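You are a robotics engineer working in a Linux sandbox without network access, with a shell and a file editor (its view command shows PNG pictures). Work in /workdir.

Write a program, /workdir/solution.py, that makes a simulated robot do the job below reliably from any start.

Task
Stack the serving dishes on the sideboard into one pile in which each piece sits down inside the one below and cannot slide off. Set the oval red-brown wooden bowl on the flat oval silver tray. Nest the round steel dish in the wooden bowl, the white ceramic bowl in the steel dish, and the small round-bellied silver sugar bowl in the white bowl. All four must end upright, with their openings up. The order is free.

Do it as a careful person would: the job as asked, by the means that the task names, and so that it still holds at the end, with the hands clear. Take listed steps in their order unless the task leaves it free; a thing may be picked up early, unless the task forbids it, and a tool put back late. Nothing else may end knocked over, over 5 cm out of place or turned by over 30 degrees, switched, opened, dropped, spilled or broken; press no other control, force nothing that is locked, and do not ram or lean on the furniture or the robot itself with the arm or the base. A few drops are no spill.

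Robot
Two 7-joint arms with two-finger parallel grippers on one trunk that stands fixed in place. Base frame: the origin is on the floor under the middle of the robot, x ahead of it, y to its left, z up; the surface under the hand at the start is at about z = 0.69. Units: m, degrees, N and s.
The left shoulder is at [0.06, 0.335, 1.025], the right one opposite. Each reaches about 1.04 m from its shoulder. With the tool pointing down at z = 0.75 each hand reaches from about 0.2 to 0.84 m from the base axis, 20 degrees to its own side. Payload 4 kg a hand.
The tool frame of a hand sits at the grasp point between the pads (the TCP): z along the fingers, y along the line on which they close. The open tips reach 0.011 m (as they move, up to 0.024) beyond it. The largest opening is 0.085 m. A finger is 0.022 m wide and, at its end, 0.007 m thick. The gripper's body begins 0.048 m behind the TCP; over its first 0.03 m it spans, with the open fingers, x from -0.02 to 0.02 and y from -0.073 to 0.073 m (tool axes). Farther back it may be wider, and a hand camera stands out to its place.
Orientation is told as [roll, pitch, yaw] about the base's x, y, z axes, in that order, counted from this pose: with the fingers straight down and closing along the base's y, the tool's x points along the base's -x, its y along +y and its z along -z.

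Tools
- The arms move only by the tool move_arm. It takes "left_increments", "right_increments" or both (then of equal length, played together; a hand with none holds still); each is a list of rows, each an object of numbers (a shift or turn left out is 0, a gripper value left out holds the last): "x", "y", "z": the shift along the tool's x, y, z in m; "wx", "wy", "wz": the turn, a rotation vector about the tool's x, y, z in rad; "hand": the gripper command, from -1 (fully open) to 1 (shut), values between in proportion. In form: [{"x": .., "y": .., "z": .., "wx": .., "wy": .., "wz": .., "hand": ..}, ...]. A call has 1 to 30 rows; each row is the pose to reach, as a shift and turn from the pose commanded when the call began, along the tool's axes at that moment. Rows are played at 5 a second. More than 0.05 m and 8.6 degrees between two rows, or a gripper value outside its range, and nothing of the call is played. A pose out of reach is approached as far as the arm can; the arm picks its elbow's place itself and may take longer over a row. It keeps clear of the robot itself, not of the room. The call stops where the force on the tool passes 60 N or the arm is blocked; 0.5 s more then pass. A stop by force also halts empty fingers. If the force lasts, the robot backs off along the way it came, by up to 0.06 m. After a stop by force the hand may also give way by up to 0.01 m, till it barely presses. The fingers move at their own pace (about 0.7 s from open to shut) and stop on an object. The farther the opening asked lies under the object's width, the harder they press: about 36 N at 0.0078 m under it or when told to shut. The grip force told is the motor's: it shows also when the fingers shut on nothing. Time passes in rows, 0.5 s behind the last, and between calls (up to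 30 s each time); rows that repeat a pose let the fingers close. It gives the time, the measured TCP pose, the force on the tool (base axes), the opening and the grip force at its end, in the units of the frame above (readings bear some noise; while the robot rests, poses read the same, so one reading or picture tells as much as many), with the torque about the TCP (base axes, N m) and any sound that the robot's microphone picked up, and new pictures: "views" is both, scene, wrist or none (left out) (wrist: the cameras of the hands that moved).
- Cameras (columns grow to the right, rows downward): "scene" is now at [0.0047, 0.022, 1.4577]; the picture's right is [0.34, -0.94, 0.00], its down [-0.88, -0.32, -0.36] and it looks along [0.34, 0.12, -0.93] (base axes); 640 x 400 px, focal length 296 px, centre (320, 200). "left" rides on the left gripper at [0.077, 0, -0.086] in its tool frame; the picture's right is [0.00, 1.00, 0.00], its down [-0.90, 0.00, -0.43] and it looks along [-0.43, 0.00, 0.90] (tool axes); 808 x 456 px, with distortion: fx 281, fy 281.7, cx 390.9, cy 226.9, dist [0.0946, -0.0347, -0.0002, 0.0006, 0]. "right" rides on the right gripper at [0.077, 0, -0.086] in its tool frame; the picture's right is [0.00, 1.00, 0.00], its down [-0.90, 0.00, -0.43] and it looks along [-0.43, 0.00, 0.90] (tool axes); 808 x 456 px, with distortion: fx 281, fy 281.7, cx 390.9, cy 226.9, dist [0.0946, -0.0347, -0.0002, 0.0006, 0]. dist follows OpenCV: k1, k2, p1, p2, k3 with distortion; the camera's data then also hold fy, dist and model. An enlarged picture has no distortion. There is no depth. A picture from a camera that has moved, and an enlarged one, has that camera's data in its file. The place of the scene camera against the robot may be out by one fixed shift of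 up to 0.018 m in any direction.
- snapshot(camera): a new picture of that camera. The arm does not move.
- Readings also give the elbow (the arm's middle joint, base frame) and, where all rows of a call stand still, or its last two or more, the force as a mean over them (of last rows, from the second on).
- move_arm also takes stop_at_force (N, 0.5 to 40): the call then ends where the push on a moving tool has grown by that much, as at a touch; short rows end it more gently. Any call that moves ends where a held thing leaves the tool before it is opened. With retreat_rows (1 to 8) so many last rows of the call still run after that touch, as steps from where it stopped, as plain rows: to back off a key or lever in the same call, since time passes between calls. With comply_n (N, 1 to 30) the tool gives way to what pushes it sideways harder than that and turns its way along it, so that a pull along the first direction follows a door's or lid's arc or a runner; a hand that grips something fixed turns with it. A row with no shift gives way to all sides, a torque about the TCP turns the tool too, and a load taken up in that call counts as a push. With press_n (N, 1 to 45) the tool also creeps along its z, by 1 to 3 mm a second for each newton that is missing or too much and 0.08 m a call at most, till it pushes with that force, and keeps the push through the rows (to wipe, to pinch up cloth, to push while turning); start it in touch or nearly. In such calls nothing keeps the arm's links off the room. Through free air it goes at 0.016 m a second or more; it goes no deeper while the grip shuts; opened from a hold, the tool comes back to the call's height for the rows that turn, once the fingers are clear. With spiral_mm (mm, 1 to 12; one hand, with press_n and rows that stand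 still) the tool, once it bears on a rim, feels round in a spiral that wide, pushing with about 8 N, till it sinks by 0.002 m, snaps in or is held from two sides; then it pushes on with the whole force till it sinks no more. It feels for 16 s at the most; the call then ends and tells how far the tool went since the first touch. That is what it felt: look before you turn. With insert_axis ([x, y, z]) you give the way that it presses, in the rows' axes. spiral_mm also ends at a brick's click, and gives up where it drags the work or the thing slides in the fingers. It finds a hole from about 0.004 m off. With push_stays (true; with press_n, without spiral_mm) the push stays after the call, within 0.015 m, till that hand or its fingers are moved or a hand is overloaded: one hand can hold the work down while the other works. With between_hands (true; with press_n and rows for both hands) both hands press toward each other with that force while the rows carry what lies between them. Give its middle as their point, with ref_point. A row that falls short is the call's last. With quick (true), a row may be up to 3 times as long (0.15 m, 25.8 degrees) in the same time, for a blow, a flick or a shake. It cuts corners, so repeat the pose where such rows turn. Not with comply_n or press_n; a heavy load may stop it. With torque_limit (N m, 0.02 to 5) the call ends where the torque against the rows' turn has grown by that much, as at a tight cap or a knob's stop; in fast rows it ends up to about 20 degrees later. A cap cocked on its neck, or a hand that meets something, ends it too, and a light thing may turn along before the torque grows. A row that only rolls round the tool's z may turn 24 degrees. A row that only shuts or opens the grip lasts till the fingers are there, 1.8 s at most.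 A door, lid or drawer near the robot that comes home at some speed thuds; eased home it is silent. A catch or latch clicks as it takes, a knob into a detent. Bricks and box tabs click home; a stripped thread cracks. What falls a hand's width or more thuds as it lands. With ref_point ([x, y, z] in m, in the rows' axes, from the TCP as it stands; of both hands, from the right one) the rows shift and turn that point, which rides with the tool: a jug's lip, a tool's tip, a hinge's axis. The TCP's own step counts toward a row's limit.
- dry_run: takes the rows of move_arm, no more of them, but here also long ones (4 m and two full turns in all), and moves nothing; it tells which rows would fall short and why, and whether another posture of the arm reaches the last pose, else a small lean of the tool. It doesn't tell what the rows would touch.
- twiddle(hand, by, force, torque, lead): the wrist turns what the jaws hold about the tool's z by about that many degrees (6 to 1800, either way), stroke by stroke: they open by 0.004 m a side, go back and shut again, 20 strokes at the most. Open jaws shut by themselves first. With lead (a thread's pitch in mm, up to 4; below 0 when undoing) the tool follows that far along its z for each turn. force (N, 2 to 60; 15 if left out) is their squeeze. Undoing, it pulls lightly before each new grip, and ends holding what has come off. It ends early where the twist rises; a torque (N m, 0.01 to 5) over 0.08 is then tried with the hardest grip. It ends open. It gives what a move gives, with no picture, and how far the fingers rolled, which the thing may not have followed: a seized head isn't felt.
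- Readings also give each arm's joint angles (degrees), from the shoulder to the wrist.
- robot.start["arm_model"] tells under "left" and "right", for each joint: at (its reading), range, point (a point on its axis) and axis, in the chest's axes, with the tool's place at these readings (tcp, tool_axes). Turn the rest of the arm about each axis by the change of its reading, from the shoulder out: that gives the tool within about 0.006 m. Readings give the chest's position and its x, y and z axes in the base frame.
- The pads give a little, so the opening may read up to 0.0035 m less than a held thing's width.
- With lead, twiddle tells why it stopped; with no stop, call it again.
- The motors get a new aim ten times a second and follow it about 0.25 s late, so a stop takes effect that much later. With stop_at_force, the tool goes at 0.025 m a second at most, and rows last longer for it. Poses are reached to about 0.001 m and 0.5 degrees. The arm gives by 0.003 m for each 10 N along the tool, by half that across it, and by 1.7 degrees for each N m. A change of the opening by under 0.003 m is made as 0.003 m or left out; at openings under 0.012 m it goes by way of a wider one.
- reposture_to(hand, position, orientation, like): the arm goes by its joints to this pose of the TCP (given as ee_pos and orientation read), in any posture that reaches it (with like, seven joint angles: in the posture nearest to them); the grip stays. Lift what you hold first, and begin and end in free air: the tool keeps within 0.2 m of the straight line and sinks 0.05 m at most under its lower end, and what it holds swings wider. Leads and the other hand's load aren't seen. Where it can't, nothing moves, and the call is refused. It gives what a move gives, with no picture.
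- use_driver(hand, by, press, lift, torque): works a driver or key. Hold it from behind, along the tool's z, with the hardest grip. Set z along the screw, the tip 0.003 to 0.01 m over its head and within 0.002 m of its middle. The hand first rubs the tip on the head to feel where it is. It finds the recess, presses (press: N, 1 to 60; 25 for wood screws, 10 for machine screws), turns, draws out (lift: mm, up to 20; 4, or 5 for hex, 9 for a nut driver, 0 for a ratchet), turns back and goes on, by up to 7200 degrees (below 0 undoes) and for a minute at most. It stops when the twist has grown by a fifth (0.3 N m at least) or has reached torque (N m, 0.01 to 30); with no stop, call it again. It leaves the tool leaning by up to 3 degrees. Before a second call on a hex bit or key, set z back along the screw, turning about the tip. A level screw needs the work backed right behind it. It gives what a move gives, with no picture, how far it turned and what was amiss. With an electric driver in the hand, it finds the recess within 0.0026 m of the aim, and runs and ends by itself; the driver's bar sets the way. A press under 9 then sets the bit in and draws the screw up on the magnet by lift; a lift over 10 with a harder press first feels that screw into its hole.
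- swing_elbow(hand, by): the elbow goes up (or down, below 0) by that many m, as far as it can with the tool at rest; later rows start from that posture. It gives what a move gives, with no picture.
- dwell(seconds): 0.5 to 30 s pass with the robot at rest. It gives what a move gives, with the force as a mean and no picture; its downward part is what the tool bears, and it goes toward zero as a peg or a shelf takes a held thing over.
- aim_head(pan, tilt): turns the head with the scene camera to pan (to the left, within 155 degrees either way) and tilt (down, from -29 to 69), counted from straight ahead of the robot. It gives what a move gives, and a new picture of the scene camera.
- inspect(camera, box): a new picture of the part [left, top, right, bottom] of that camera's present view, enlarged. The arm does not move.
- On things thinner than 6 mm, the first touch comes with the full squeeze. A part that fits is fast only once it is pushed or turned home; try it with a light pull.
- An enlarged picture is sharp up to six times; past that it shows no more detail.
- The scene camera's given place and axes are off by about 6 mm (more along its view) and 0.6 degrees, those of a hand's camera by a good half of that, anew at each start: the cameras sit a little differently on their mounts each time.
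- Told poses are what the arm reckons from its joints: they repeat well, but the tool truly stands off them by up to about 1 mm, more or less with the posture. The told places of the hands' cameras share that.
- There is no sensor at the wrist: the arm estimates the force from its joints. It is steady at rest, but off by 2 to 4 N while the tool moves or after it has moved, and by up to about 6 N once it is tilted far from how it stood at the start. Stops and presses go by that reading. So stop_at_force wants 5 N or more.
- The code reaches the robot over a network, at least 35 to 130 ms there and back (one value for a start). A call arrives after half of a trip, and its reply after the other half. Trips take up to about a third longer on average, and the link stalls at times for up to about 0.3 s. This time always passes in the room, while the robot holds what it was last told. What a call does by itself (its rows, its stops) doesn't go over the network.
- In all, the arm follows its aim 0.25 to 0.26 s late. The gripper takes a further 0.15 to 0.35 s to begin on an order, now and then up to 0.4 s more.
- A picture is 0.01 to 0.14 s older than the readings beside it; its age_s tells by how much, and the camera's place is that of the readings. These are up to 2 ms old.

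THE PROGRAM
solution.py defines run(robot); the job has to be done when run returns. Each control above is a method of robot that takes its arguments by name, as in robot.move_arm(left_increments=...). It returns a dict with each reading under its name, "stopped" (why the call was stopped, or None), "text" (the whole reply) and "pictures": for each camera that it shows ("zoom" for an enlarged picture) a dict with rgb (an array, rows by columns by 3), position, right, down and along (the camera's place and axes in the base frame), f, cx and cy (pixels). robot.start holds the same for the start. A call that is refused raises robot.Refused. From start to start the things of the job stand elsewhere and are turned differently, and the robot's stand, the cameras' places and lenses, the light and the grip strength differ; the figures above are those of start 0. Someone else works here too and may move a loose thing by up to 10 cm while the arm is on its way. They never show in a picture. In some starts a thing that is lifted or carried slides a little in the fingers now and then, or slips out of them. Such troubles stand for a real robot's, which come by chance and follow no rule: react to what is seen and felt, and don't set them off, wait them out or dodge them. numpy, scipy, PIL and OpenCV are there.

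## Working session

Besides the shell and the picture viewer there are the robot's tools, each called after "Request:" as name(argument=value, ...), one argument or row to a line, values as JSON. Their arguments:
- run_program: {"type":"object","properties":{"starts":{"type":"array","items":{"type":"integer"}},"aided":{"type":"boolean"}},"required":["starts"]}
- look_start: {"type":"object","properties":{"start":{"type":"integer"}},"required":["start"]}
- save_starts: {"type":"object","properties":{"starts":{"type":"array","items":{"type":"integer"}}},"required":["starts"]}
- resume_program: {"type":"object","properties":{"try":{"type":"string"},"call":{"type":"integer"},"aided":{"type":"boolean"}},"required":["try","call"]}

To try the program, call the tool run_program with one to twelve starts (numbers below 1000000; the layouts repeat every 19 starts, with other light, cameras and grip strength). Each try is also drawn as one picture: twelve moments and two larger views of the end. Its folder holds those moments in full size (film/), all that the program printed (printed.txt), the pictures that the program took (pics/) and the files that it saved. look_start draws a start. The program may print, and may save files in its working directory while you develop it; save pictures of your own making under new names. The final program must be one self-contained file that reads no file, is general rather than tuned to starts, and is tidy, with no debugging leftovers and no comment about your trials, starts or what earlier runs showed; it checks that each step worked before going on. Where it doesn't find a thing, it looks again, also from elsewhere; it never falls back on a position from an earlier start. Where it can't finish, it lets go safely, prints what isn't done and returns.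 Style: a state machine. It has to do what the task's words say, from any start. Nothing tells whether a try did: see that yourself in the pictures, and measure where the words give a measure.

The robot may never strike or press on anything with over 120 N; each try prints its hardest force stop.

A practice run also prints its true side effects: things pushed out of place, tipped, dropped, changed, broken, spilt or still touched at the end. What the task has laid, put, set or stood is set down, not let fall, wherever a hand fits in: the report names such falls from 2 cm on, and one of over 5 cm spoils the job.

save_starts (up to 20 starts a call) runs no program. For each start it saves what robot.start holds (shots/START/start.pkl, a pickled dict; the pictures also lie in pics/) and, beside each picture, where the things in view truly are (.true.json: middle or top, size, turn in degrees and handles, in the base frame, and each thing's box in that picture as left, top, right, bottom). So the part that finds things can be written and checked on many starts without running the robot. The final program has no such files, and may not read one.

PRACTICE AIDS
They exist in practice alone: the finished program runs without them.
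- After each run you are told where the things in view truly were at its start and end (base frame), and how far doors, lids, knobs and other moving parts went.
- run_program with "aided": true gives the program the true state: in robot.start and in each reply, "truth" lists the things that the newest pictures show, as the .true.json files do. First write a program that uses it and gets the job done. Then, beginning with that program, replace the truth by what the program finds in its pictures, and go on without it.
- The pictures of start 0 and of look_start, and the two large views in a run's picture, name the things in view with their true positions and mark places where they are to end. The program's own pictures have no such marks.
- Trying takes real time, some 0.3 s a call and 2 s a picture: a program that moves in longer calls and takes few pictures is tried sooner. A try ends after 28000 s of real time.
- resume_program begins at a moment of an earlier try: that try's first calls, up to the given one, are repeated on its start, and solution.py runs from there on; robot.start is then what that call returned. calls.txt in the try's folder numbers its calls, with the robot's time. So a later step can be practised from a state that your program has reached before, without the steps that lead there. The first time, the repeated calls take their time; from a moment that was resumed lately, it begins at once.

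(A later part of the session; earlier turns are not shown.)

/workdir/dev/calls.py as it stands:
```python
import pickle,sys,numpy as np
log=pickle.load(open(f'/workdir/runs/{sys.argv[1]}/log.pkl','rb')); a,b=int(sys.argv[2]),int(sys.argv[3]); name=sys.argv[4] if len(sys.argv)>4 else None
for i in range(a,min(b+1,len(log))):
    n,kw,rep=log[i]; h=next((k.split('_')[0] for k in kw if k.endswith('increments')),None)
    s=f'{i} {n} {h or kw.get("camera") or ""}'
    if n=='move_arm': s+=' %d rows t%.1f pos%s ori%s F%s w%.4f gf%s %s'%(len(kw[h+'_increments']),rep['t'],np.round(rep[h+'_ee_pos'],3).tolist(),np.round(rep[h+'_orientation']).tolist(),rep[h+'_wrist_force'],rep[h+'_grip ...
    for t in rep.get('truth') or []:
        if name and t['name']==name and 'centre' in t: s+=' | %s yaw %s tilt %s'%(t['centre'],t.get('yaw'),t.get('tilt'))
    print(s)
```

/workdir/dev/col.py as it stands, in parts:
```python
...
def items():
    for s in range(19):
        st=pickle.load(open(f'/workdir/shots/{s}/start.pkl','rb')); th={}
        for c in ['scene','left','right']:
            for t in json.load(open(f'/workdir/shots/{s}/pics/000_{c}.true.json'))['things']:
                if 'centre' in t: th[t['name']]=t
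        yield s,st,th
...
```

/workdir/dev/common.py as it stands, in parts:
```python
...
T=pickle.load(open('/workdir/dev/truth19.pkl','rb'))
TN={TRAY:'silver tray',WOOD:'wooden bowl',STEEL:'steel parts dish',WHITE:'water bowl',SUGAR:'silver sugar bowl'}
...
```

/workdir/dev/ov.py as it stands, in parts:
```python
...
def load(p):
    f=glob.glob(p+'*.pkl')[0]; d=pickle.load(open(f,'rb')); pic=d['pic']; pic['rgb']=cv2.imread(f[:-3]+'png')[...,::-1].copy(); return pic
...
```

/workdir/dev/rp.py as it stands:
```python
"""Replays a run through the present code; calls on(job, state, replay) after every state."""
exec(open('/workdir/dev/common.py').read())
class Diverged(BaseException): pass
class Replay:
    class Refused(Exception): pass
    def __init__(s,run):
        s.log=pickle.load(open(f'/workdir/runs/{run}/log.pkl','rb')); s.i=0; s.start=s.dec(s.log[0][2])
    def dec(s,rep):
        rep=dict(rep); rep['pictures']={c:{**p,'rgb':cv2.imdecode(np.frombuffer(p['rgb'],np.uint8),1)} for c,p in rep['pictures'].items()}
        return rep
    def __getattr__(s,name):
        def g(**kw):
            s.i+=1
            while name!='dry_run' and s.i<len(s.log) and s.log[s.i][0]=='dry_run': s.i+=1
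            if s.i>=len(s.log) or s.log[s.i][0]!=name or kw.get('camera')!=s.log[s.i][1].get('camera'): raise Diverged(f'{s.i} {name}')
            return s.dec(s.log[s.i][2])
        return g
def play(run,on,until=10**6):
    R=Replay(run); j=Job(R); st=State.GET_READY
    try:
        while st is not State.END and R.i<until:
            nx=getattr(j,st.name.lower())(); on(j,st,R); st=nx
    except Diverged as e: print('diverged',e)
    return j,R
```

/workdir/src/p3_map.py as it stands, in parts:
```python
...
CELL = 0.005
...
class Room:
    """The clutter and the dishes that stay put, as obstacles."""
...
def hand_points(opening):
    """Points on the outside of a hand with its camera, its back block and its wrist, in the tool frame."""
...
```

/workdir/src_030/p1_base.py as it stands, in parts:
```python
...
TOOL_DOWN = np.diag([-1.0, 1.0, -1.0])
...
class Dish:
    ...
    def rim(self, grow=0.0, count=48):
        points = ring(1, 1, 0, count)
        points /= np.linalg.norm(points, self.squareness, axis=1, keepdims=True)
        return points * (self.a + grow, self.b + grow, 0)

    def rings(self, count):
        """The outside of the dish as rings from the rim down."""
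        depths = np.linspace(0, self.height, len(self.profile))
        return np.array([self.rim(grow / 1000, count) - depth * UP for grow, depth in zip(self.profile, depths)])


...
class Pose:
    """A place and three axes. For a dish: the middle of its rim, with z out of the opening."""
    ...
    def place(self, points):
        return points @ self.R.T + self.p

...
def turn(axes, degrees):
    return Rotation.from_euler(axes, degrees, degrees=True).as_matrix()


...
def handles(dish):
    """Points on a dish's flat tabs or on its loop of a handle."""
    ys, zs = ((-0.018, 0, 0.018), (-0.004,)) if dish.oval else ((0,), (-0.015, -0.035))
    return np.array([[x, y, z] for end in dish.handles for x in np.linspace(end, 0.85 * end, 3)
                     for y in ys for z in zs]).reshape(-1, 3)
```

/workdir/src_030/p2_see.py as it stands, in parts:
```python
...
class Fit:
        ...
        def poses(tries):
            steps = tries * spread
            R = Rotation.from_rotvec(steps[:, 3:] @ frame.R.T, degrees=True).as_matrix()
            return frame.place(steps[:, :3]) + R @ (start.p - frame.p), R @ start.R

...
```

Request:
run_program(
  starts=[88,85,73,78,80,72,86,77],
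  aided=false,
)

```text
start 88: the program ran to its end; ended at 370 s after 173 calls; force stops 0; side effects: none; picture: runs/031_start88/film.png
truly, at the start (base frame, m): wooden bowl middle [0.355, -0.168, 0.719], turned 68.0 degrees; silver tray middle [0.322, 0.167, 0.696], turned 85.0 degrees; steel parts dish middle [0.361, -0.528, 0.711], turned -3.0 degrees; wooden bowl top [0.355, -0.168, 0.698], turned 68.0 degrees; water bowl middle [0.607, -0.462, 0.719], turned -79.0 degrees; parts dish top [0.361, -0.528, 0.704], turned -3.0 degrees; silver sugar bowl middle [0.339, 0.494, 0.729], turned -67.0 degrees; water bowl top [0.607, -0.462, 0.695], turned -79.0 degrees; top left small parts cabinet drawer middle [0.559, -0.625, 0.938], slid to 0.0 (shut 0.0, open 0.125); second left small parts cabinet drawer middle [0.559, -0.625, 0.865], slid to 0.0 (shut 0.0, open 0.125); top second small parts cabinet drawer middle [0.559, -0.722, 0.938], slid to 0.0 (shut 0.0, open 0.125); second second small parts cabinet drawer middle [0.559, -0.722, 0.865], slid to 0.0 (shut 0.0, open 0.125); third left small parts cabinet drawer middle [0.559, -0.625, 0.792], slid to 0.0 (shut 0.0, open 0.125); third second small parts cabinet drawer middle [0.559, -0.722, 0.792], slid to 0.0 (shut 0.0, open 0.125); top third small parts cabinet drawer middle [0.559, -0.819, 0.938], slid to 0.0 (shut 0.0, open 0.125); bottom left small parts cabinet drawer middle [0.559, -0.625, 0.719], slid to 0.0 (shut 0.0, open 0.125)
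truly, at the end (base frame, m): wooden bowl middle [0.326, 0.168, 0.722], turned 86.0 degrees; silver tray middle [0.322, 0.167, 0.695], turned 85.0 degrees; steel parts dish middle [0.326, 0.166, 0.737], turned -115.0 degrees; wooden bowl top [0.326, 0.168, 0.701], turned 86.0 degrees; water bowl middle [0.326, 0.167, 0.76], turned -93.0 degrees; parts dish top [0.326, 0.166, 0.73], turned -115.0 degrees; silver sugar bowl middle [0.329, 0.162, 0.775], turned -59.0 degrees; water bowl top [0.326, 0.167, 0.736], turned -93.0 degrees; loudspeaker middle [0.549, 0.414, 0.825], turned -93.0 degrees; speaker volume knob middle [0.455, 0.449, 0.736], turned to 0.0 degrees (shut 0.0, open 270.0); sealed napkin carton middle [0.538, 0.135, 0.764], turned -87.0 degrees; pepper shaker middle [0.552, -0.281, 0.734], turned -90.0 degrees; top left small parts cabinet drawer middle [0.559, -0.625, 0.938], slid to 0.0 (shut 0.0, open 0.125); salt shaker middle [0.564, -0.231, 0.734], turned -90.0 degrees
truly, parts that move: top left small parts cabinet drawer slides from 0 (shut) to 125 (open) mm: 0 at the start, 0 to 0 on the way, 0 at the end; second left small parts cabinet drawer slides from 0 (shut) to 125 (open) mm: 0 at the start, 0 to 0 on the way, 0 at the end; top second small parts cabinet drawer slides from 0 (shut) to 125 (open) mm: 0 at the start, 0 to 0 on the way, 0 at the end; second second small parts cabinet drawer slides from 0 (shut) to 125 (open) mm: 0 at the start, 0 to 0 on the way, 0 at the end; third left small parts cabinet drawer slides from 0 (shut) to 125 (open) mm: 0 at the start, 0 to 0 on the way, 0 at the end; third second small parts cabinet drawer slides from 0 (shut) to 125 (open) mm: 0 at the start, 0 to 0 on the way, 0 at the end; top third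 small parts cabinet drawer slides from 0 (shut) to 125 (open) mm: 0 at the start, 0 to 0 on the way, 0 at the end; bottom left small parts cabinet drawer slides from 0 (shut) to 125 (open) mm: 0 at the start, 0 to 0 on the way, 0 at the end
The sugar bowl isn't where it was.
The pile is complete.

start 85: the program ran to its end; ended at 361 s after 161 calls; force stops 0; side effects: none; picture: runs/031_start85/film.png
truly, at the start (base frame, m): wooden bowl middle [0.285, -0.095, 0.719], turned 87.0 degrees; silver tray middle [0.331, 0.226, 0.695], turned -92.0 degrees; steel parts dish middle [0.349, -0.398, 0.711], turned -83.0 degrees; wooden bowl top [0.285, -0.095, 0.698], turned 87.0 degrees; water bowl middle [0.544, -0.436, 0.719], turned -178.0 degrees; parts dish top [0.349, -0.398, 0.704], turned -83.0 degrees; silver sugar bowl middle [0.347, 0.59, 0.729], turned 4.0 degrees; water bowl top [0.544, -0.436, 0.695], turned -178.0 degrees; top left small parts cabinet drawer middle [0.509, -0.625, 0.938], slid to 0.0 (shut 0.0, open 0.125); second left small parts cabinet drawer middle [0.509, -0.625, 0.865], slid to 0.0 (shut 0.0, open 0.125); sealed napkin carton middle [0.488, 0.135, 0.764], turned -87.0 degrees; top second small parts cabinet drawer middle [0.509, -0.722, 0.938], slid to 0.0 (shut 0.0, open 0.125); third left small parts cabinet drawer middle [0.509, -0.625, 0.792], slid to 0.0 (shut 0.0, open 0.125); napkin stand middle [0.488, 0.14, 0.767], turned -87.0 degrees; second second small parts cabinet drawer middle [0.509, -0.722, 0.865], slid to 0.0 (shut 0.0, open 0.125); candle lantern middle [0.55, -0.097, 0.792], turned -86.0 degrees
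truly, at the end (base frame, m): wooden bowl middle [0.328, 0.227, 0.722], turned -93.0 degrees; silver tray middle [0.331, 0.226, 0.695], turned -92.0 degrees; steel parts dish middle [0.328, 0.227, 0.737], turned 67.0 degrees; wooden bowl top [0.328, 0.227, 0.701], turned -93.0 degrees; water bowl middle [0.328, 0.227, 0.763], turned -47.0 degrees; parts dish top [0.328, 0.228, 0.73], turned 67.0 degrees; silver sugar bowl middle [0.333, 0.224, 0.777], turned 12.0 degrees; water bowl top [0.327, 0.227, 0.739], turned -47.0 degrees; loudspeaker middle [0.499, 0.414, 0.825], turned -93.0 degrees; speaker volume knob middle [0.405, 0.449, 0.736], turned to 0.0 degrees (shut 0.0, open 270.0); sealed napkin carton middle [0.488, 0.135, 0.764], turned -87.0 degrees; top left small parts cabinet drawer middle [0.509, -0.625, 0.938], slid to 0.0 (shut 0.0, open 0.125); pepper shaker middle [0.502, -0.275, 0.734], turned -97.0 degrees; salt shaker middle [0.514, -0.231, 0.734], turned -90.0 degrees; napkin stand middle [0.488, 0.14, 0.767], turned -87.0 degrees; second left small parts cabinet drawer middle [0.509, -0.625, 0.865], slid to 0.0 (shut 0.0, open 0.125)
truly, parts that move: top left small parts cabinet drawer slides from 0 (shut) to 125 (open) mm: 0 at the start, 0 to 0 on the way, 0 at the end; second left small parts cabinet drawer slides from 0 (shut) to 125 (open) mm: 0 at the start, 0 to 0 on the way, 0 at the end; top second small parts cabinet drawer slides from 0 (shut) to 125 (open) mm: 0 at the start, 0 to 0 on the way, 0 at the end; third left small parts cabinet drawer slides from 0 (shut) to 125 (open) mm: 0 at the start, 0 to 0 on the way, 0 at the end; second second small parts cabinet drawer slides from 0 (shut) to 125 (open) mm: 0 at the start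, 0 to 0 on the way, 0 at the end; speaker volume knob turns from 0 (shut) to 270 (open) degrees: 0 at the start, 0 to 0 on the way, 0 at the end; top third small parts cabinet drawer slides from 0 (shut) to 125 (open) mm: 0 at the start, 0 to 0 on the way, 0 at the end; third second small parts cabinet drawer slides from 0 (shut) to 125 (open) mm: 0 at the start, 0 to 0 on the way, 0 at the end
The pile is complete.

start 73: the program ran to its end; ended at 328 s after 156 calls; force stops 0; side effects: none; picture: runs/031_start73/film.png
truly, at the start (base frame, m): wooden bowl middle [0.436, 0.01, 0.719], turned -87.0 degrees; silver tray middle [0.431, 0.326, 0.695], turned -92.0 degrees; steel parts dish middle [0.408, -0.309, 0.711], turned 7.0 degrees; wooden bowl top [0.436, 0.01, 0.698], turned -87.0 degrees; water bowl middle [0.597, -0.379, 0.719], turned 170.0 degrees; parts dish top [0.408, -0.309, 0.704], turned 7.0 degrees; silver sugar bowl middle [0.427, 0.557, 0.729], turned -125.0 degrees; water bowl top [0.597, -0.379, 0.695], turned 170.0 degrees; top left small parts cabinet drawer middle [0.609, -0.525, 0.938], slid to 0.0 (shut 0.0, open 0.125); sealed napkin carton middle [0.588, 0.235, 0.764], turned -87.0 degrees; second left small parts cabinet drawer middle [0.609, -0.525, 0.865], slid to 0.0 (shut 0.0, open 0.125); moth sticker middle [0.365, 0.145, 0.691], its own corners [[0.36, 0.191, 0.69], [0.32, 0.133, 0.69], [0.369, 0.099, 0.69], [0.409, 0.156, 0.69]], 100% lying open; candle lantern middle [0.65, 0.003, 0.792], turned -86.0 degrees; pillar candle middle [0.65, 0.003, 0.751], turned -90.0 degrees; napkin stand middle [0.588, 0.24, 0.767], turned -87.0 degrees; pepper shaker middle [0.602, -0.181, 0.734], turned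 -90.0 degrees
truly, at the end (base frame, m): wooden bowl middle [0.429, 0.327, 0.722], turned -91.0 degrees; silver tray middle [0.431, 0.326, 0.695], turned -92.0 degrees; steel parts dish middle [0.429, 0.326, 0.738], turned 1.0 degrees; wooden bowl top [0.429, 0.327, 0.701], turned -91.0 degrees; water bowl middle [0.429, 0.326, 0.762], turned 178.0 degrees; parts dish top [0.429, 0.327, 0.731], turned 1.0 degrees; silver sugar bowl middle [0.423, 0.322, 0.776], turned -127.0 degrees; water bowl top [0.429, 0.327, 0.737], turned 178.0 degrees; top left small parts cabinet drawer middle [0.609, -0.525, 0.938], slid to 0.0 (shut 0.0, open 0.125); moth sticker middle [0.365, 0.145, 0.691], its own corners [[0.36, 0.191, 0.69], [0.32, 0.133, 0.69], [0.369, 0.099, 0.69], [0.409, 0.156, 0.69]], 100% lying open; sealed napkin carton middle [0.588, 0.235, 0.764], turned -87.0 degrees; second left small parts cabinet drawer middle [0.609, -0.525, 0.865], slid to 0.0 (shut 0.0, open 0.125); loudspeaker middle [0.599, 0.514, 0.825], turned -93.0 degrees
truly, parts that move: top left small parts cabinet drawer slides from 0 (shut) to 125 (open) mm: 0 at the start, 0 to 0 on the way, 0 at the end; second left small parts cabinet drawer slides from 0 (shut) to 125 (open) mm: 0 at the start, 0 to 0 on the way, 0 at the end; top second small parts cabinet drawer slides from 0 (shut) to 125 (open) mm: 0 at the start, 0 to 0 on the way, 0 at the end; third left small parts cabinet drawer slides from 0 (shut) to 125 (open) mm: 0 at the start, 0 to 0 on the way, 0 at the end; speaker volume knob turns from 0 (shut) to 270 (open) degrees: 0 at the start, 0 to 0 on the way, 0 at the end; second second small parts cabinet drawer slides from 0 (shut) to 125 (open) mm: 0 at the start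, 0 to 0 on the way, 0 at the end; top third small parts cabinet drawer slides from 0 (shut) to 125 (open) mm: 0 at the start, 0 to 0 on the way, 0 at the end; second third small parts cabinet drawer slides from 0 (shut) to 125 (open) mm: 0 at the start, 0 to 0 on the way, 0 at the end
The pile is complete.

start 78: the program ran to its end; ended at 345 s after 156 calls; force stops 0; side effects: none; picture: runs/031_start78/film.png
truly, at the start (base frame, m): wooden bowl middle [0.334, -0.183, 0.719], turned -88.0 degrees; silver tray middle [0.364, 0.237, 0.695], turned -85.0 degrees; steel parts dish middle [0.358, -0.51, 0.711], turned -58.0 degrees; wooden bowl top [0.334, -0.183, 0.698], turned -88.0 degrees; water bowl middle [0.606, -0.483, 0.719], turned -140.0 degrees; parts dish top [0.358, -0.51, 0.704], turned -58.0 degrees; silver sugar bowl middle [0.365, 0.482, 0.729], turned 11.0 degrees; water bowl top [0.606, -0.483, 0.695], turned -140.0 degrees; top left small parts cabinet drawer middle [0.559, -0.674, 0.938], slid to 0.0 (shut 0.0, open 0.125); second left small parts cabinet drawer middle [0.559, -0.674, 0.865], slid to 0.0 (shut 0.0, open 0.125); top second small parts cabinet drawer middle [0.559, -0.771, 0.938], slid to 0.0 (shut 0.0, open 0.125); third left small parts cabinet drawer middle [0.559, -0.674, 0.792], slid to 0.0 (shut 0.0, open 0.125); second second small parts cabinet drawer middle [0.559, -0.771, 0.865], slid to 0.0 (shut 0.0, open 0.125); bottom left small parts cabinet drawer middle [0.559, -0.674, 0.719], slid to 0.0 (shut 0.0, open 0.125); third second small parts cabinet drawer middle [0.559, -0.771, 0.792], slid to 0.0 (shut 0.0, open 0.125); sealed napkin carton middle [0.537, 0.085, 0.764], turned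 -87.0 degrees
truly, at the end (base frame, m): wooden bowl middle [0.364, 0.235, 0.722], turned -85.0 degrees; silver tray middle [0.364, 0.237, 0.695], turned -85.0 degrees; steel parts dish middle [0.365, 0.233, 0.737], turned -40.0 degrees; wooden bowl top [0.364, 0.235, 0.701], turned -85.0 degrees; water bowl middle [0.364, 0.233, 0.763], turned -73.0 degrees; parts dish top [0.365, 0.233, 0.73], turned -40.0 degrees; silver sugar bowl middle [0.371, 0.232, 0.777], turned 8.0 degrees; water bowl top [0.364, 0.233, 0.738], turned -73.0 degrees; loudspeaker middle [0.549, 0.364, 0.825], turned -93.0 degrees; speaker volume knob middle [0.455, 0.399, 0.736], turned to 0.0 degrees (shut 0.0, open 270.0); pepper shaker middle [0.552, -0.33, 0.734], turned -90.0 degrees; salt shaker middle [0.564, -0.281, 0.734], turned -90.0 degrees
truly, parts that move: top left small parts cabinet drawer slides from 0 (shut) to 125 (open) mm: 0 at the start, 0 to 0 on the way, 0 at the end; second left small parts cabinet drawer slides from 0 (shut) to 125 (open) mm: 0 at the start, 0 to 0 on the way, 0 at the end; top second small parts cabinet drawer slides from 0 (shut) to 125 (open) mm: 0 at the start, 0 to 0 on the way, 0 at the end; third left small parts cabinet drawer slides from 0 (shut) to 125 (open) mm: 0 at the start, 0 to 0 on the way, 0 at the end; second second small parts cabinet drawer slides from 0 (shut) to 125 (open) mm: 0 at the start, 0 to 0 on the way, 0 at the end; bottom left small parts cabinet drawer slides from 0 (shut) to 125 (open) mm: 0 at the start, 0 to 0 on the way, 0 at the end; third second small parts cabinet drawer slides from 0 (shut) to 125 (open) mm: 0 at the start, 0 to 0 on the way, 0 at the end; speaker volume knob turns from 0 (shut) to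 270 (open) degrees: 0 at the start, 0 to 0 on the way, 0 at the end
The pile is complete.

start 80: the program ran to its end; ended at 434 s after 199 calls; force stops 0; side effects: none; picture: runs/031_start80/film.png
truly, at the start (base frame, m): wooden bowl middle [0.394, -0.149, 0.719], turned -98.0 degrees; silver tray middle [0.381, 0.176, 0.695], turned -92.0 degrees; steel parts dish middle [0.375, -0.395, 0.711], turned 179.0 degrees; wooden bowl top [0.394, -0.149, 0.698], turned -98.0 degrees; water bowl middle [0.597, -0.481, 0.719], turned -22.0 degrees; parts dish top [0.375, -0.395, 0.704], turned 179.0 degrees; silver sugar bowl middle [0.325, 0.393, 0.729], turned 176.0 degrees; water bowl top [0.597, -0.481, 0.695], turned -22.0 degrees; top left small parts cabinet drawer middle [0.559, -0.675, 0.938], slid to 0.0 (shut 0.0, open 0.125); sealed napkin carton middle [0.538, 0.085, 0.764], turned -87.0 degrees; second left small parts cabinet drawer middle [0.559, -0.675, 0.865], slid to 0.0 (shut 0.0, open 0.125); pepper shaker middle [0.552, -0.331, 0.734], turned -90.0 degrees; moth sticker middle [0.315, -0.005, 0.691], its own corners [[0.31, 0.041, 0.69], [0.27, -0.017, 0.69], [0.319, -0.051, 0.69], [0.359, 0.006, 0.69]], 100% lying open; salt shaker middle [0.564, -0.281, 0.734], turned -90.0 degrees; napkin stand middle [0.538, 0.09, 0.767], turned -87.0 degrees; third left small parts cabinet drawer middle [0.559, -0.675, 0.792], slid to 0.0 (shut 0.0, open 0.125)
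truly, at the end (base frame, m): wooden bowl middle [0.381, 0.179, 0.722], turned -86.0 degrees; silver tray middle [0.381, 0.176, 0.695], turned -92.0 degrees; steel parts dish middle [0.382, 0.178, 0.738], turned -179.0 degrees; wooden bowl top [0.381, 0.179, 0.701], turned -86.0 degrees; water bowl middle [0.381, 0.181, 0.763], turned -6.0 degrees; parts dish top [0.382, 0.177, 0.731], turned -179.0 degrees; silver sugar bowl middle [0.374, 0.183, 0.777], turned 161.0 degrees; water bowl top [0.382, 0.181, 0.739], turned -6.0 degrees; loudspeaker middle [0.549, 0.364, 0.825], turned -93.0 degrees; speaker volume knob middle [0.455, 0.399, 0.736], turned to 0.0 degrees (shut 0.0, open 270.0); pepper shaker middle [0.552, -0.331, 0.734], turned -90.0 degrees; salt shaker middle [0.564, -0.281, 0.734], turned -90.0 degrees
truly, parts that move: top left small parts cabinet drawer slides from 0 (shut) to 125 (open) mm: 0 at the start, 0 to 0 on the way, 0 at the end; second left small parts cabinet drawer slides from 0 (shut) to 125 (open) mm: 0 at the start, 0 to 0 on the way, 0 at the end; third left small parts cabinet drawer slides from 0 (shut) to 125 (open) mm: 0 at the start, 0 to 0 on the way, 0 at the end; speaker volume knob turns from 0 (shut) to 270 (open) degrees: 0 at the start, 0 to 0 on the way, 0 at the end; top second small parts cabinet drawer slides from 0 (shut) to 125 (open) mm: 0 at the start, 0 to 0 on the way, 0 at the end; second second small parts cabinet drawer slides from 0 (shut) to 125 (open) mm: 0 at the start, 0 to 0 on the way, 0 at the end; top third small parts cabinet drawer slides from 0 (shut) to 125 (open) mm: 0 at the start, 0 to 0 on the way, 0 at the end; third second small parts cabinet drawer slides from 0 (shut) to 125 (open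) mm: 0 at the start, 0 to 0 on the way, 0 at the end
The steel dish slipped out.
The white bowl isn't between the fingers.
The pile is complete.

start 72: the program ran to its end; ended at 372 s after 173 calls; force stops 0; side effects: none; picture: runs/031_start72/film.png
truly, at the start (base frame, m): wooden bowl middle [0.394, -0.199, 0.719], turned -98.0 degrees; silver tray middle [0.381, 0.126, 0.695], turned -92.0 degrees; steel parts dish middle [0.355, -0.511, 0.711], turned -125.0 degrees; wooden bowl top [0.394, -0.199, 0.698], turned -98.0 degrees; water bowl middle [0.588, -0.566, 0.719], turned 145.0 degrees; parts dish top [0.355, -0.511, 0.704], turned -125.0 degrees; silver sugar bowl middle [0.349, 0.427, 0.729], turned 59.0 degrees; water bowl top [0.588, -0.566, 0.695], turned 145.0 degrees; top left small parts cabinet drawer middle [0.559, -0.725, 0.938], slid to 0.0 (shut 0.0, open 0.125); second left small parts cabinet drawer middle [0.559, -0.725, 0.865], slid to 0.0 (shut 0.0, open 0.125); top second small parts cabinet drawer middle [0.559, -0.822, 0.938], slid to 0.0 (shut 0.0, open 0.125); third left small parts cabinet drawer middle [0.559, -0.725, 0.792], slid to 0.0 (shut 0.0, open 0.125); second second small parts cabinet drawer middle [0.559, -0.822, 0.865], slid to 0.0 (shut 0.0, open 0.125); sealed napkin carton middle [0.537, 0.035, 0.764], turned -87.0 degrees; third second small parts cabinet drawer middle [0.559, -0.822, 0.792], slid to 0.0 (shut 0.0, open 0.125); top third small parts cabinet drawer middle [0.559, -0.919, 0.938], slid to 0.0 (shut 0.0, open 0.125)
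truly, at the end (base frame, m): wooden bowl middle [0.381, 0.13, 0.722], turned -91.0 degrees; silver tray middle [0.381, 0.126, 0.695], turned -92.0 degrees; steel parts dish middle [0.381, 0.13, 0.737], turned -93.0 degrees; water bowl middle [0.381, 0.132, 0.762], turned 144.0 degrees; parts dish top [0.381, 0.13, 0.73], turned -93.0 degrees; silver sugar bowl middle [0.383, 0.137, 0.776], turned 63.0 degrees; water bowl top [0.381, 0.132, 0.737], turned 144.0 degrees; loudspeaker middle [0.549, 0.314, 0.825], turned -93.0 degrees; speaker volume knob middle [0.455, 0.349, 0.736], turned to 0.0 degrees (shut 0.0, open 270.0); pepper shaker middle [0.552, -0.381, 0.734], turned -90.0 degrees; salt shaker middle [0.564, -0.331, 0.734], turned -90.0 degrees
truly, parts that move: top left small parts cabinet drawer slides from 0 (shut) to 125 (open) mm: 0 at the start, 0 to 0 on the way, 0 at the end; second left small parts cabinet drawer slides from 0 (shut) to 125 (open) mm: 0 at the start, 0 to 0 on the way, 0 at the end; top second small parts cabinet drawer slides from 0 (shut) to 125 (open) mm: 0 at the start, 0 to 0 on the way, 0 at the end; third left small parts cabinet drawer slides from 0 (shut) to 125 (open) mm: 0 at the start, 0 to 0 on the way, 0 at the end; second second small parts cabinet drawer slides from 0 (shut) to 125 (open) mm: 0 at the start, 0 to 0 on the way, 0 at the end; third second small parts cabinet drawer slides from 0 (shut) to 125 (open) mm: 0 at the start, 0 to 0 on the way, 0 at the end; top third small parts cabinet drawer slides from 0 (shut) to 125 (open) mm: 0 at the start, 0 to 0 on the way, 0 at the end; speaker volume knob turns from 0 (shut) to 270 (open) degrees: 0 at the start, 0 to 0 on the way, 0 at the end
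The steel dish isn't where it was.
The pile is complete.

start 86: the program ran to its end; ended at 350 s after 162 calls; force stops 0; side effects: none; picture: runs/031_start86/film.png
truly, at the start (base frame, m): wooden bowl middle [0.394, -0.149, 0.719], turned -98.0 degrees; silver tray middle [0.381, 0.176, 0.695], turned -92.0 degrees; steel parts dish middle [0.36, -0.565, 0.711], turned -58.0 degrees; wooden bowl top [0.394, -0.149, 0.698], turned -98.0 degrees; water bowl middle [0.611, -0.493, 0.719], turned 23.0 degrees; parts dish top [0.36, -0.565, 0.704], turned -58.0 degrees; silver sugar bowl middle [0.348, 0.423, 0.729], turned 131.0 degrees; water bowl top [0.611, -0.493, 0.695], turned 23.0 degrees; top left small parts cabinet drawer middle [0.559, -0.675, 0.938], slid to 0.0 (shut 0.0, open 0.125); second left small parts cabinet drawer middle [0.559, -0.675, 0.865], slid to 0.0 (shut 0.0, open 0.125); top second small parts cabinet drawer middle [0.559, -0.772, 0.938], slid to 0.0 (shut 0.0, open 0.125); second second small parts cabinet drawer middle [0.559, -0.772, 0.865], slid to 0.0 (shut 0.0, open 0.125); third left small parts cabinet drawer middle [0.559, -0.675, 0.792], slid to 0.0 (shut 0.0, open 0.125); top third small parts cabinet drawer middle [0.559, -0.869, 0.938], slid to 0.0 (shut 0.0, open 0.125); third second small parts cabinet drawer middle [0.559, -0.772, 0.792], slid to 0.0 (shut 0.0, open 0.125); sealed napkin carton middle [0.538, 0.085, 0.764], turned -87.0 degrees
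truly, at the end (base frame, m): wooden bowl middle [0.382, 0.18, 0.722], turned -87.0 degrees; silver tray middle [0.381, 0.176, 0.695], turned -92.0 degrees; steel parts dish middle [0.382, 0.179, 0.737], turned -38.0 degrees; wooden bowl top [0.382, 0.18, 0.701], turned -87.0 degrees; water bowl middle [0.382, 0.179, 0.759], turned 90.0 degrees; parts dish top [0.382, 0.178, 0.73], turned -38.0 degrees; silver sugar bowl middle [0.373, 0.183, 0.773], turned 140.0 degrees; water bowl top [0.382, 0.179, 0.735], turned 90.0 degrees; loudspeaker middle [0.549, 0.364, 0.825], turned -93.0 degrees; speaker volume knob middle [0.455, 0.399, 0.736], turned to 0.0 degrees (shut 0.0, open 270.0); pepper shaker middle [0.552, -0.331, 0.734], turned -90.0 degrees; salt shaker middle [0.564, -0.281, 0.734], turned -90.0 degrees
truly, parts that move: top left small parts cabinet drawer slides from 0 (shut) to 125 (open) mm: 0 at the start, 0 to 0 on the way, 0 at the end; second left small parts cabinet drawer slides from 0 (shut) to 125 (open) mm: 0 at the start, 0 to 0 on the way, 0 at the end; top second small parts cabinet drawer slides from 0 (shut) to 125 (open) mm: 0 at the start, 0 to 0 on the way, 0 at the end; second second small parts cabinet drawer slides from 0 (shut) to 125 (open) mm: 0 at the start, 0 to 0 on the way, 0 at the end; third left small parts cabinet drawer slides from 0 (shut) to 125 (open) mm: 0 at the start, 0 to 0 on the way, 0 at the end; top third small parts cabinet drawer slides from 0 (shut) to 125 (open) mm: 0 at the start, 0 to 0 on the way, 0 at the end; third second small parts cabinet drawer slides from 0 (shut) to 125 (open) mm: 0 at the start, 0 to 0 on the way, 0 at the end; speaker volume knob turns from 0 (shut) to 270 (open) degrees: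 0 at the start, 0 to 0 on the way, 0 at the end
The pile is complete.

start 77: the program ran to its end; ended at 326 s after 157 calls; force stops 0; side effects: none; picture: runs/031_start77/film.png
truly, at the start (base frame, m): wooden bowl middle [0.394, -0.149, 0.719], turned -98.0 degrees; silver tray middle [0.381, 0.176, 0.695], turned -92.0 degrees; steel parts dish middle [0.384, -0.452, 0.711], turned 4.0 degrees; wooden bowl top [0.394, -0.149, 0.698], turned -98.0 degrees; water bowl middle [0.591, -0.52, 0.719], turned -52.0 degrees; parts dish top [0.384, -0.452, 0.704], turned 4.0 degrees; silver sugar bowl middle [0.313, 0.469, 0.729], turned 76.0 degrees; water bowl top [0.591, -0.52, 0.695], turned -52.0 degrees; top left small parts cabinet drawer middle [0.559, -0.675, 0.938], slid to 0.0 (shut 0.0, open 0.125); second left small parts cabinet drawer middle [0.559, -0.675, 0.865], slid to 0.0 (shut 0.0, open 0.125); sealed napkin carton middle [0.538, 0.085, 0.764], turned -87.0 degrees; pepper shaker middle [0.552, -0.331, 0.734], turned -90.0 degrees; third left small parts cabinet drawer middle [0.559, -0.675, 0.792], slid to 0.0 (shut 0.0, open 0.125); moth sticker middle [0.315, -0.005, 0.691], its own corners [[0.31, 0.041, 0.69], [0.27, -0.017, 0.69], [0.319, -0.051, 0.69], [0.359, 0.006, 0.69]], 100% lying open; top second small parts cabinet drawer middle [0.559, -0.772, 0.938], slid to 0.0 (shut 0.0, open 0.125); napkin stand middle [0.538, 0.09, 0.767], turned -87.0 degrees
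truly, at the end (base frame, m): wooden bowl middle [0.386, 0.179, 0.722], turned -84.0 degrees; silver tray middle [0.381, 0.176, 0.695], turned -92.0 degrees; steel parts dish middle [0.387, 0.176, 0.736], turned 15.0 degrees; water bowl middle [0.387, 0.176, 0.758], turned 92.0 degrees; parts dish top [0.387, 0.176, 0.729], turned 15.0 degrees; silver sugar bowl middle [0.387, 0.181, 0.772], turned 82.0 degrees; water bowl top [0.387, 0.176, 0.734], turned 92.0 degrees; loudspeaker middle [0.549, 0.364, 0.825], turned -93.0 degrees; speaker volume knob middle [0.455, 0.399, 0.736], turned to 0.0 degrees (shut 0.0, open 270.0); pepper shaker middle [0.552, -0.331, 0.734], turned -90.0 degrees; salt shaker middle [0.564, -0.281, 0.734], turned -90.0 degrees
truly, parts that move: top left small parts cabinet drawer slides from 0 (shut) to 125 (open) mm: 0 at the start, 0 to 0 on the way, 0 at the end; second left small parts cabinet drawer slides from 0 (shut) to 125 (open) mm: 0 at the start, 0 to 0 on the way, 0 at the end; third left small parts cabinet drawer slides from 0 (shut) to 125 (open) mm: 0 at the start, 0 to 0 on the way, 0 at the end; top second small parts cabinet drawer slides from 0 (shut) to 125 (open) mm: 0 at the start, 0 to 0 on the way, 0 at the end; second second small parts cabinet drawer slides from 0 (shut) to 125 (open) mm: 0 at the start, 0 to 0 on the way, 0 at the end; speaker volume knob turns from 0 (shut) to 270 (open) degrees: 0 at the start, 0 to 0 on the way, 0 at the end; top third small parts cabinet drawer slides from 0 (shut) to 125 (open) mm: 0 at the start, 0 to 0 on the way, 0 at the end; top sideboard drawer slides from 0 (shut) to 300 (open) mm: 0 at the start, 0 to 0 on the way, 0 at the end
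The pile is complete.
```

```bash
cd /workdir && cut -c1-200 runs/031_start85/trace.txt; python3 dev/calls.py 031_start85 56 125 | cut -c1-150 | grep -v snapshot; grep -E ">>>|SOUND|SHORT|LEANT|!!" runs/031_start80/trace.txt | cut -c1-250
```

```text
 24  58s SWEEP  sugar 1.64/4.3 1.65/4.3 0.35/6.6 [0.336 0.593 0.767] t0 | white 1.56/5.0 0.77/5.0 0.44/2.5 [0.546 -0.436 0.749] t0 | steel 1.66/5.0 0.67/4.5 0.61/6.3 [0.351 -0.397 0.732] t0 | wood 1.3
 28  93s CHOOSE right wood->tray side 19->-160 yaw -264->-82
 34 112s REACH  1.59/0.7 [0.286 -0.093 0.748] t0 | 1.58/0.6 [0.284 -0.093 0.748] t0
 36 115s GRIP   w0.0065 Fz-3
 39 120s CARRY  HELD 1.42/1.1 [0.287 -0.093 0.773] t1 lean-19 pitch-0 deep25 | tray 1.86/1.0 [0.331 0.227 0.701] t0
 42 125s CARRY  HELD 1.39,1.42,1.50,1.38/1.0 [0.285 -0.249 0.805] t3 lean-17 pitch1 deep17 | tray 1.83/1.0 [0.331 0.227 0.701] t0
 45 129s CARRY  HELD 1.28,1.33,1.22,1.10/0.9 [0.287 -0.169 0.772] t2 lean-17 pitch1 deep18 | tray 1.84/1.0 [0.331 0.227 0.701] t0
 48 135s CARRY  HELD 1.21,1.35,1.35,1.17/1.0 [0.292 -0.021 0.780] t1 lean-18 pitch1 deep21 | tray 1.68/1.2 [0.331 0.226 0.701] t0
 50 135s CARRY  HELD 1.52,1.57,1.50,1.50/1.2 [0.332 0.228 0.778] t1 lean-18 pitch-0 deep21 | tray 1.55/0.5 [0.332 0.227 0.701] t0
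 51 139s LOWER  w0.0065 Fz-1
 63 162s SURVEY sugar 1.87/2.0 [0.336 0.592 0.767] t0 | white 1.26/1.8 [0.545 -0.435 0.749] t0 | steel 1.53/2.3 [0.350 -0.396 0.732] t0 | wood 1.39/3.3 [0.329 0.229 0.751] t0 | tray c1.14 c1.14 [0.332
 66 171s CHOOSE left steel->wood side 120->-94 yaw 30->176
 71 183s REACH  1.48/0.9 [0.351 -0.398 0.732] t0 | 1.35/0.8 [0.349 -0.397 0.732] t0
 73 187s GRIP   w0.0048 Fz-6
 76 194s CARRY  HELD 1.45/1.5 [0.353 -0.394 0.754] t1 lean-20 pitch0 deep22 | wood c0.23 1.23/0.3 1.16/0.3 1.22/0.2 0.85/0.4 [0.329 0.229 0.751] t0
 79 202s CARRY  HELD 1.40,1.42,1.39,1.32/1.4 [0.341 -0.063 0.775] t1 lean-20 pitch0 deep21 | wood 0.90/0.1 0.99/0.2 0.94/0.2 0.91/0.1 T1.21/0.2 T1.12/0.2 [0.329 0.229 0.751] t0
 81 202s CARRY  HELD 1.39,1.44,1.40,0.98/0.7 [0.328 0.229 0.811] t1 lean-20 pitch-0 deep21 | wood 1.10/0.9 1.05/0.9 0.54/1.1 0.70/0.9 T1.13/0.9 T0.87/0.9 [0.329 0.229 0.751] t0
 82 211s LOWER  w0.0048 Fz-1
 95 235s SURVEY sugar 1.39/1.8 [0.337 0.593 0.767] t0 | white 1.24/2.0 [0.547 -0.435 0.749] t0 | steel 1.51/3.0 [0.329 0.228 0.759] t0 | wood c0.87 c0.87 [0.329 0.229 0.751] t0 | tray c0.93 c1.03 [0.3
 98 244s CHOOSE right white->steel side 135->-94 yaw -135->-4
103 253s REACH  1.63/0.9 [0.544 -0.437 0.749] t0 | 1.47/0.8 [0.544 -0.437 0.749] t0
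105 256s GRIP   w0.0053 Fz-3
108 261s CARRY  HELD 1.07/1.2 [0.545 -0.437 0.775] t1 lean-13 pitch0 deep25 | steel 1.72/1.0 [0.329 0.229 0.759] t0
111 265s CARRY  HELD 1.47,1.50,1.50,1.42/1.4 [0.380 -0.179 0.769] t1 lean-13 pitch1 deep24 | steel 1.72/1.0 [0.329 0.229 0.759] t0
114 272s CARRY  HELD 1.51,1.52,1.54,1.43/1.4 [0.379 -0.029 0.815] t1 lean-13 pitch1 deep25 | steel 1.72/1.0 [0.329 0.229 0.759] t0
116 272s CARRY  HELD 1.60,1.61,1.56,1.53/1.5 [0.330 0.228 0.836] t1 lean-14 pitch1 deep26 | steel 1.28/0.8 [0.328 0.230 0.759] t0
117 277s LOWER  !!@117  row 17 (right hand): the force on the tool changed by as much as | w0.0053 Fz-0
130 304s SURVEY sugar 1.58/2.7 [0.336 0.593 0.767] t0 | white 1.50/3.4 [0.328 0.227 0.790] t0 | steel  [0.328 0.227 0.759] t0 | wood c0.92 c0.94 [0.329 0.229 0.751] t0 | tray c1.00 c0.99 [0.332 0.228 
133 312s CHOOSE left sugar->white side -174->-169 yaw 96->101
138 322s REACH  1.88/0.9 [0.335 0.590 0.767] t0 | 1.63/0.8 [0.336 0.589 0.767] t0
140 326s GRIP   w0.0100 Fz-4
143 330s CARRY  HELD 0.97/1.0 [0.335 0.594 0.793] t0 lean16 pitch-0 deep22 | white 1.51/1.0 [0.329 0.232 0.790] t0
146 334s CARRY  HELD 0.97,0.94,0.97,0.82/1.0 [0.314 0.397 0.860] t0 lean16 pitch0 deep22 | white 1.38/1.2 [0.330 0.230 0.790] t0
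148 334s CARRY  HELD 1.10,1.07,1.07,0.95/1.0 [0.326 0.225 0.885] t1 lean17 pitch0 deep23 | white 1.43/1.4 [0.329 0.228 0.790] t0
149 340s LOWER  !!@149  row 22 (left hand): the force on the tool changed by as much as  | w0.0100 Fz-1
161 361s SURVEY sugar 1.41/3.5 [0.322 0.223 0.814] t0 | white c1.12 c1.10 [0.328 0.227 0.790] t0 | steel  [0.328 0.227 0.759] t0 | wood c0.83 c0.85 [0.329 0.229 0.751] t0 | tray c1.12 c1.08 [0.332 0.2
161 361s CHOOSE >>> The pile is complete.
57 move_arm right 22 rows t151.3 pos[0.421, -0.3, 1.099] ori[-0.0, -0.0, -127.0] F[-1.5, 1.3, 0.8] w0.0221 gf0.0 
58 move_arm right 12 rows t154.3 pos[0.31, -0.3, 1.09] ori[0.0, 20.0, 180.0] F[-0.5, 0.3, -1.2] w0.0221 gf0.0 
59 move_arm right 3 rows t156.3 pos[0.31, -0.3, 1.09] ori[0.0, 20.0, 180.0] F[-0.3, 0.5, -1.2] w0.0848 gf0.0 
60 move_arm left 11 rows t159.1 pos[0.421, 0.301, 1.101] ori[0.0, -0.0, 127.0] F[-0.6, -0.1, -1.7] w0.0852 gf0.0 
61 move_arm left 12 rows t162.1 pos[0.31, 0.3, 1.09] ori[0.0, 20.0, -180.0] F[1.0, 0.2, -0.7] w0.0852 gf0.0 
64 move_arm right 12 rows t168.4 pos[0.31, -0.632, 1.069] ori[-12.0, 18.0, 180.0] F[-1.2, 1.9, 0.1] w0.0848 gf0.0 
65 move_arm left 12 rows t171.4 pos[0.42, 0.3, 1.1] ori[0.0, 0.0, 127.0] F[-0.2, 0.5, -2.4] w0.0852 gf0.1 
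66 dry_run left
67 move_arm left 3 rows t173.5 pos[0.42, 0.3, 1.1] ori[-0.0, 0.0, 127.0] F[-0.2, 0.5, -2.4] w0.0355 gf0.1 
68 move_arm left 25 rows t179.1 pos[0.3, -0.315, 0.788] ori[-19.0, 0.0, 30.0] F[0.8, -1.0, 0.6] w0.0355 gf0.2 
70 move_arm left 16 rows t183.2 pos[0.314, -0.332, 0.732] ori[-19.0, 0.0, 30.0] F[0.3, -0.4, -1.8] w0.0355 gf0.1 
72 move_arm left 3 rows t185.2 pos[0.314, -0.332, 0.733] ori[-19.0, -0.0, 30.0] F[0.0, -3.3, 0.4] w0.0048 gf29.6 
73 move_arm left 4 rows t186.6 pos[0.314, -0.332, 0.757] ori[-19.0, -0.0, 30.0] F[-0.3, -0.8, -6.0] w0.0048 gf29.9 
76 move_arm left 25 rows t193.8 pos[0.27, -0.082, 0.776] ori[-20.0, 0.0, 103.0] F[0.8, -1.0, -4.1] w0.0048 gf30.0 
79 move_arm left 20 rows t202.4 pos[0.326, 0.155, 0.812] ori[-20.0, 0.0, 176.0] F[-1.1, -0.8, -4.3] w0.0048 gf30.0 
82 move_arm left 18 rows t210.7 pos[0.326, 0.155, 0.759] ori[-20.0, -0.0, 176.0] F[-1.6, 0.8, -1.3] w0.0048 gf29.5 
83 move_arm left 3 rows t211.9 pos[0.326, 0.155, 0.759] ori[-20.0, -0.0, 176.0] F[-0.7, -1.8, -0.7] w0.0100 gf0.1 
84 move_arm left 3 rows t213.5 pos[0.326, 0.155, 0.759] ori[-20.0, -0.0, 176.0] F[-0.8, -1.8, -0.7] w0.0221 gf0.0 
85 move_arm left 9 rows t217.5 pos[0.325, 0.128, 0.834] ori[-20.0, -0.0, 176.0] F[-1.6, -1.0, -1.4] w0.0221 gf0.0 
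88 move_arm left 16 rows t221.8 pos[0.42, 0.299, 1.101] ori[0.0, 0.0, 127.0] F[0.4, -1.7, -1.6] w0.0221 gf0.0 
89 move_arm left 12 rows t224.8 pos[0.31, 0.301, 1.09] ori[0.0, 20.0, 180.0] F[0.6, -1.7, -0.7] w0.0221 gf0.0 
90 move_arm left 3 rows t226.8 pos[0.31, 0.301, 1.09] ori[0.0, 20.0, 180.0] F[0.6, -1.7, -0.7] w0.0848 gf0.0 
91 move_arm right 13 rows t230.0 pos[0.42, -0.3, 1.1] ori[-0.0, 0.0, -127.0] F[-1.4, -1.4, 1.2] w0.0848 gf0.0 
92 reposture_to 
93 move_arm right 12 rows t235.3 pos[0.311, -0.3, 1.09] ori[-0.0, 20.0, 180.0] F[0.7, -0.5, 0.1] w0.0848 gf0.0 
96 move_arm left 6 rows t240.6 pos[0.31, 0.453, 1.07] ori[12.0, 18.0, -180.0] F[0.3, 0.0, -0.5] w0.0848 gf0.0 
97 move_arm right 12 rows t243.8 pos[0.42, -0.301, 1.1] ori[-0.0, -0.0, -127.0] F[-1.8, -0.5, -0.3] w0.0848 gf0.0 
98 dry_run right
99 move_arm right 3 rows t245.9 pos[0.42, -0.3, 1.1] ori[0.0, -0.0, -127.0] F[1.1, 1.5, 0.3] w0.0360 gf0.2 
100 move_arm right 11 rows t248.7 pos[0.483, -0.371, 0.805] ori[14.0, -0.0, -135.0] F[0.1, -0.1, 1.4] w0.0360 gf0.1 
102 move_arm right 16 rows t252.8 pos[0.493, -0.381, 0.747] ori[14.0, 0.0, -135.0] F[-0.5, -0.9, 2.4] w0.0360 gf0.0 
104 move_arm right 3 rows t254.8 pos[0.493, -0.381, 0.747] ori[14.0, 0.0, -135.0] F[-1.1, -0.8, 2.2] w0.0053 gf30.2 
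105 move_arm right 4 rows t256.2 pos[0.493, -0.382, 0.773] ori[14.0, 0.0, -135.0] F[-1.4, -0.6, -3.0] w0.0053 gf30.8 
108 move_arm right 18 rows t261.1 pos[0.309, -0.15, 0.767] ori[14.0, 0.0, -111.0] F[0.9, -0.7, -2.2] w0.0053 gf30.8 
111 move_arm right 10 rows t264.7 pos[0.308, 0.001, 0.813] ori[14.0, 0.0, -111.0] F[-1.0, -2.0, -4.1] w0.0053 gf30.2 
114 move_arm right 27 rows t271.9 pos[0.322, 0.152, 0.835] ori[13.0, 1.0, -4.0] F[-1.7, -1.4, -2.5] w0.0053 gf30.3 
117 move_arm right 17 rows t277.0 pos[0.32, 0.151, 0.79] ori[14.0, 1.0, -4.0] F[-0.5, 0.0, -0.3] w0.0053 gf30.5 stopped in row 17 (right hand): the fo
118 move_arm right 3 rows t278.6 pos[0.32, 0.152, 0.79] ori[14.0, 1.0, -4.0] F[-0.4, -1.0, -0.4] w0.0100 gf0.0 
119 move_arm right 3 rows t280.2 pos[0.32, 0.152, 0.79] ori[14.0, 1.0, -4.0] F[-0.3, -1.0, -0.4] w0.0221 gf0.1 
120 move_arm right 9 rows t284.2 pos[0.32, 0.133, 0.868] ori[14.0, 1.0, -4.0] F[-0.5, 0.8, 1.3] w0.0221 gf0.0 
123 move_arm right 25 rows t290.2 pos[0.421, -0.301, 1.098] ori[-0.0, 0.0, -127.0] F[-0.2, 0.4, 0.6] w0.0221 gf0.1 
124 move_arm right 12 rows t293.2 pos[0.31, -0.299, 1.09] ori[0.0, 20.0, 180.0] F[-1.0, -0.4, -1.1] w0.0221 gf0.0 
125 move_arm right 3 rows t295.6 pos[0.31, -0.299, 1.09] ori[0.0, 20.0, 180.0] F[-0.9, -0.4, -1.0] w0.0852 gf0.1 
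 70 176s CARRY  HELD 1.53/1.5 [0.376 -0.393 0.756] t1 lean-20 pitch-0 deep23 | wood c0.25 0.00/0.0 0.49/0.2 0.40/0.2 0.42/0.1 T0.63/0.2 T0.28/0.1 [0.380 0.178 0.748] t0 | !!@70  row 8 (left hand): the held thing left the tool; the commanded p
 70 176s CARRY  >>> The steel dish slipped out.
124 286s REACH  1.69/0.9 [0.597 -0.481 0.749] t0 | 0.46/0.7 [0.570 -0.479 0.749] t0 | >>> The white bowl isn't between the fingers.
158 356s LOWER  !!@158  row 14 (right hand): the force on the tool changed by as much as | w0.0028 Fz0
187 413s LOWER  !!@187  row 24 (left hand): the force on the tool changed by as much as  | w0.0088 Fz1
199 434s CHOOSE >>> The pile is complete.
```

```bash
cd /workdir/dev && cat > t38.py <<'E'
exec(open('/workdir/dev/rp.py').read())
snaps={}
def on(j,st,R):
    if st.name in('CHOOSE','GRIP','CARRY'):
        e=j.errand
        snaps[R.i]=dict(st=st.name,clutter=j.clutter.copy(),poses={TN[d]:(p.p,p.R) for d,p in j.poses.items()},front=j.front,dish=TN[e.dish],hand=e.hand,held=(e.held.p,e.held.R),target=(e.target.p,e.target.R))
j,R=play(sys.argv[1],on,int(sys.argv[2]))
pickle.dump(snaps,open('/workdir/dev/snaps.pkl','wb'))
E
python3 t38.py 031_start85 112
cat > t39.py <<'E'
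exec(open('/workdir/dev/common.py').read())
S=pickle.load(open('/workdir/dev/snaps.pkl','rb')); D={v:k for k,v in TN.items()}
log=pickle.load(open('/workdir/runs/031_start85/log.pkl','rb')); rd={}; pep=np.array([0.502,-0.281]); ims=[]
for i,(n,kw,rep) in enumerate(log[:112]):
    if n=='move_arm':
        h=next(k.split('_')[0] for k in kw if k.endswith('increments'))
        t0=Pose(np.array(rd[h+'_ee_pos']),turn('xyz',rd[h+'_orientation'])@TOOL_DOWN)
        ts=[t0@Pose(np.array([r.get(k,0) for k in 'xyz']),Rotation.from_rotvec([r.get(k,0) for k in('wx','wy','wz')]).as_matrix()) for r in kw[h+'_increments']]
        s=S.get(i) if rd[h+'_grip_force']>8 else None
        pts=np.array([t.place(hand_points(rd[h+'_grip_width'])) for t in ts])
        def gap(P): return np.where(P[...,2]<0.785,np.linalg.norm(P[...,:2]-pep,axis=-1),9).min()
        g=gap(pts); gd=9
        if s:
            d=D[s['dish']]; held=Pose(*s['held']); P=np.array([(t@held).place(np.vstack([d.rings(60).reshape(-1,3),handles(d)])) for t in ts]); gd=gap(P)
            if i in (39,108):
                room=Room(s['clutter'],{D[k]:Pose(*p) for k,p in s['poses'].items() if k!=s['dish']})
                im=cv2.applyColorMap((room.heights/0.33*255).astype(np.uint8),cv2.COLORMAP_JET)[20:140,70:280]
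                im=cv2.resize(im,None,fx=4,fy=4,interpolation=cv2.INTER_NEAREST)
                def px(p): return (int(((p[1]+1)/CELL-70+.5)*4),int((p[0]/CELL-20+.5)*4))
                for t in ts:
                    for p in (t@held).place(d.rim(0,90)): cv2.circle(im,px(p),0,(255,255,255),-1)
                    cv2.circle(im,px(t.p),2,(0,255,255),-1)
                cv2.circle(im,px(pep),int(0.018/CELL*4),(255,0,255),1); ims.append(im)
        if min(g,gd)<0.08: print(i,h,'hand %.3f dish %.3f'%(g,gd))
    rd.update(rep)
cv2.imwrite('a.png',np.vstack(ims))
print([t for t in (T[9].values() if isinstance(T[9],dict) else T[9]) if 'pepper' in t['name']])
E
python3 t39.py
```

```text
76 left hand 0.170 dish 0.075
100 right hand 0.074 dish 9.000
102 right hand 0.060 dish 9.000
104 right hand 0.061 dish 9.000
105 right hand 0.061 dish 0.082
108 right hand 0.066 dish 0.002
[]
```

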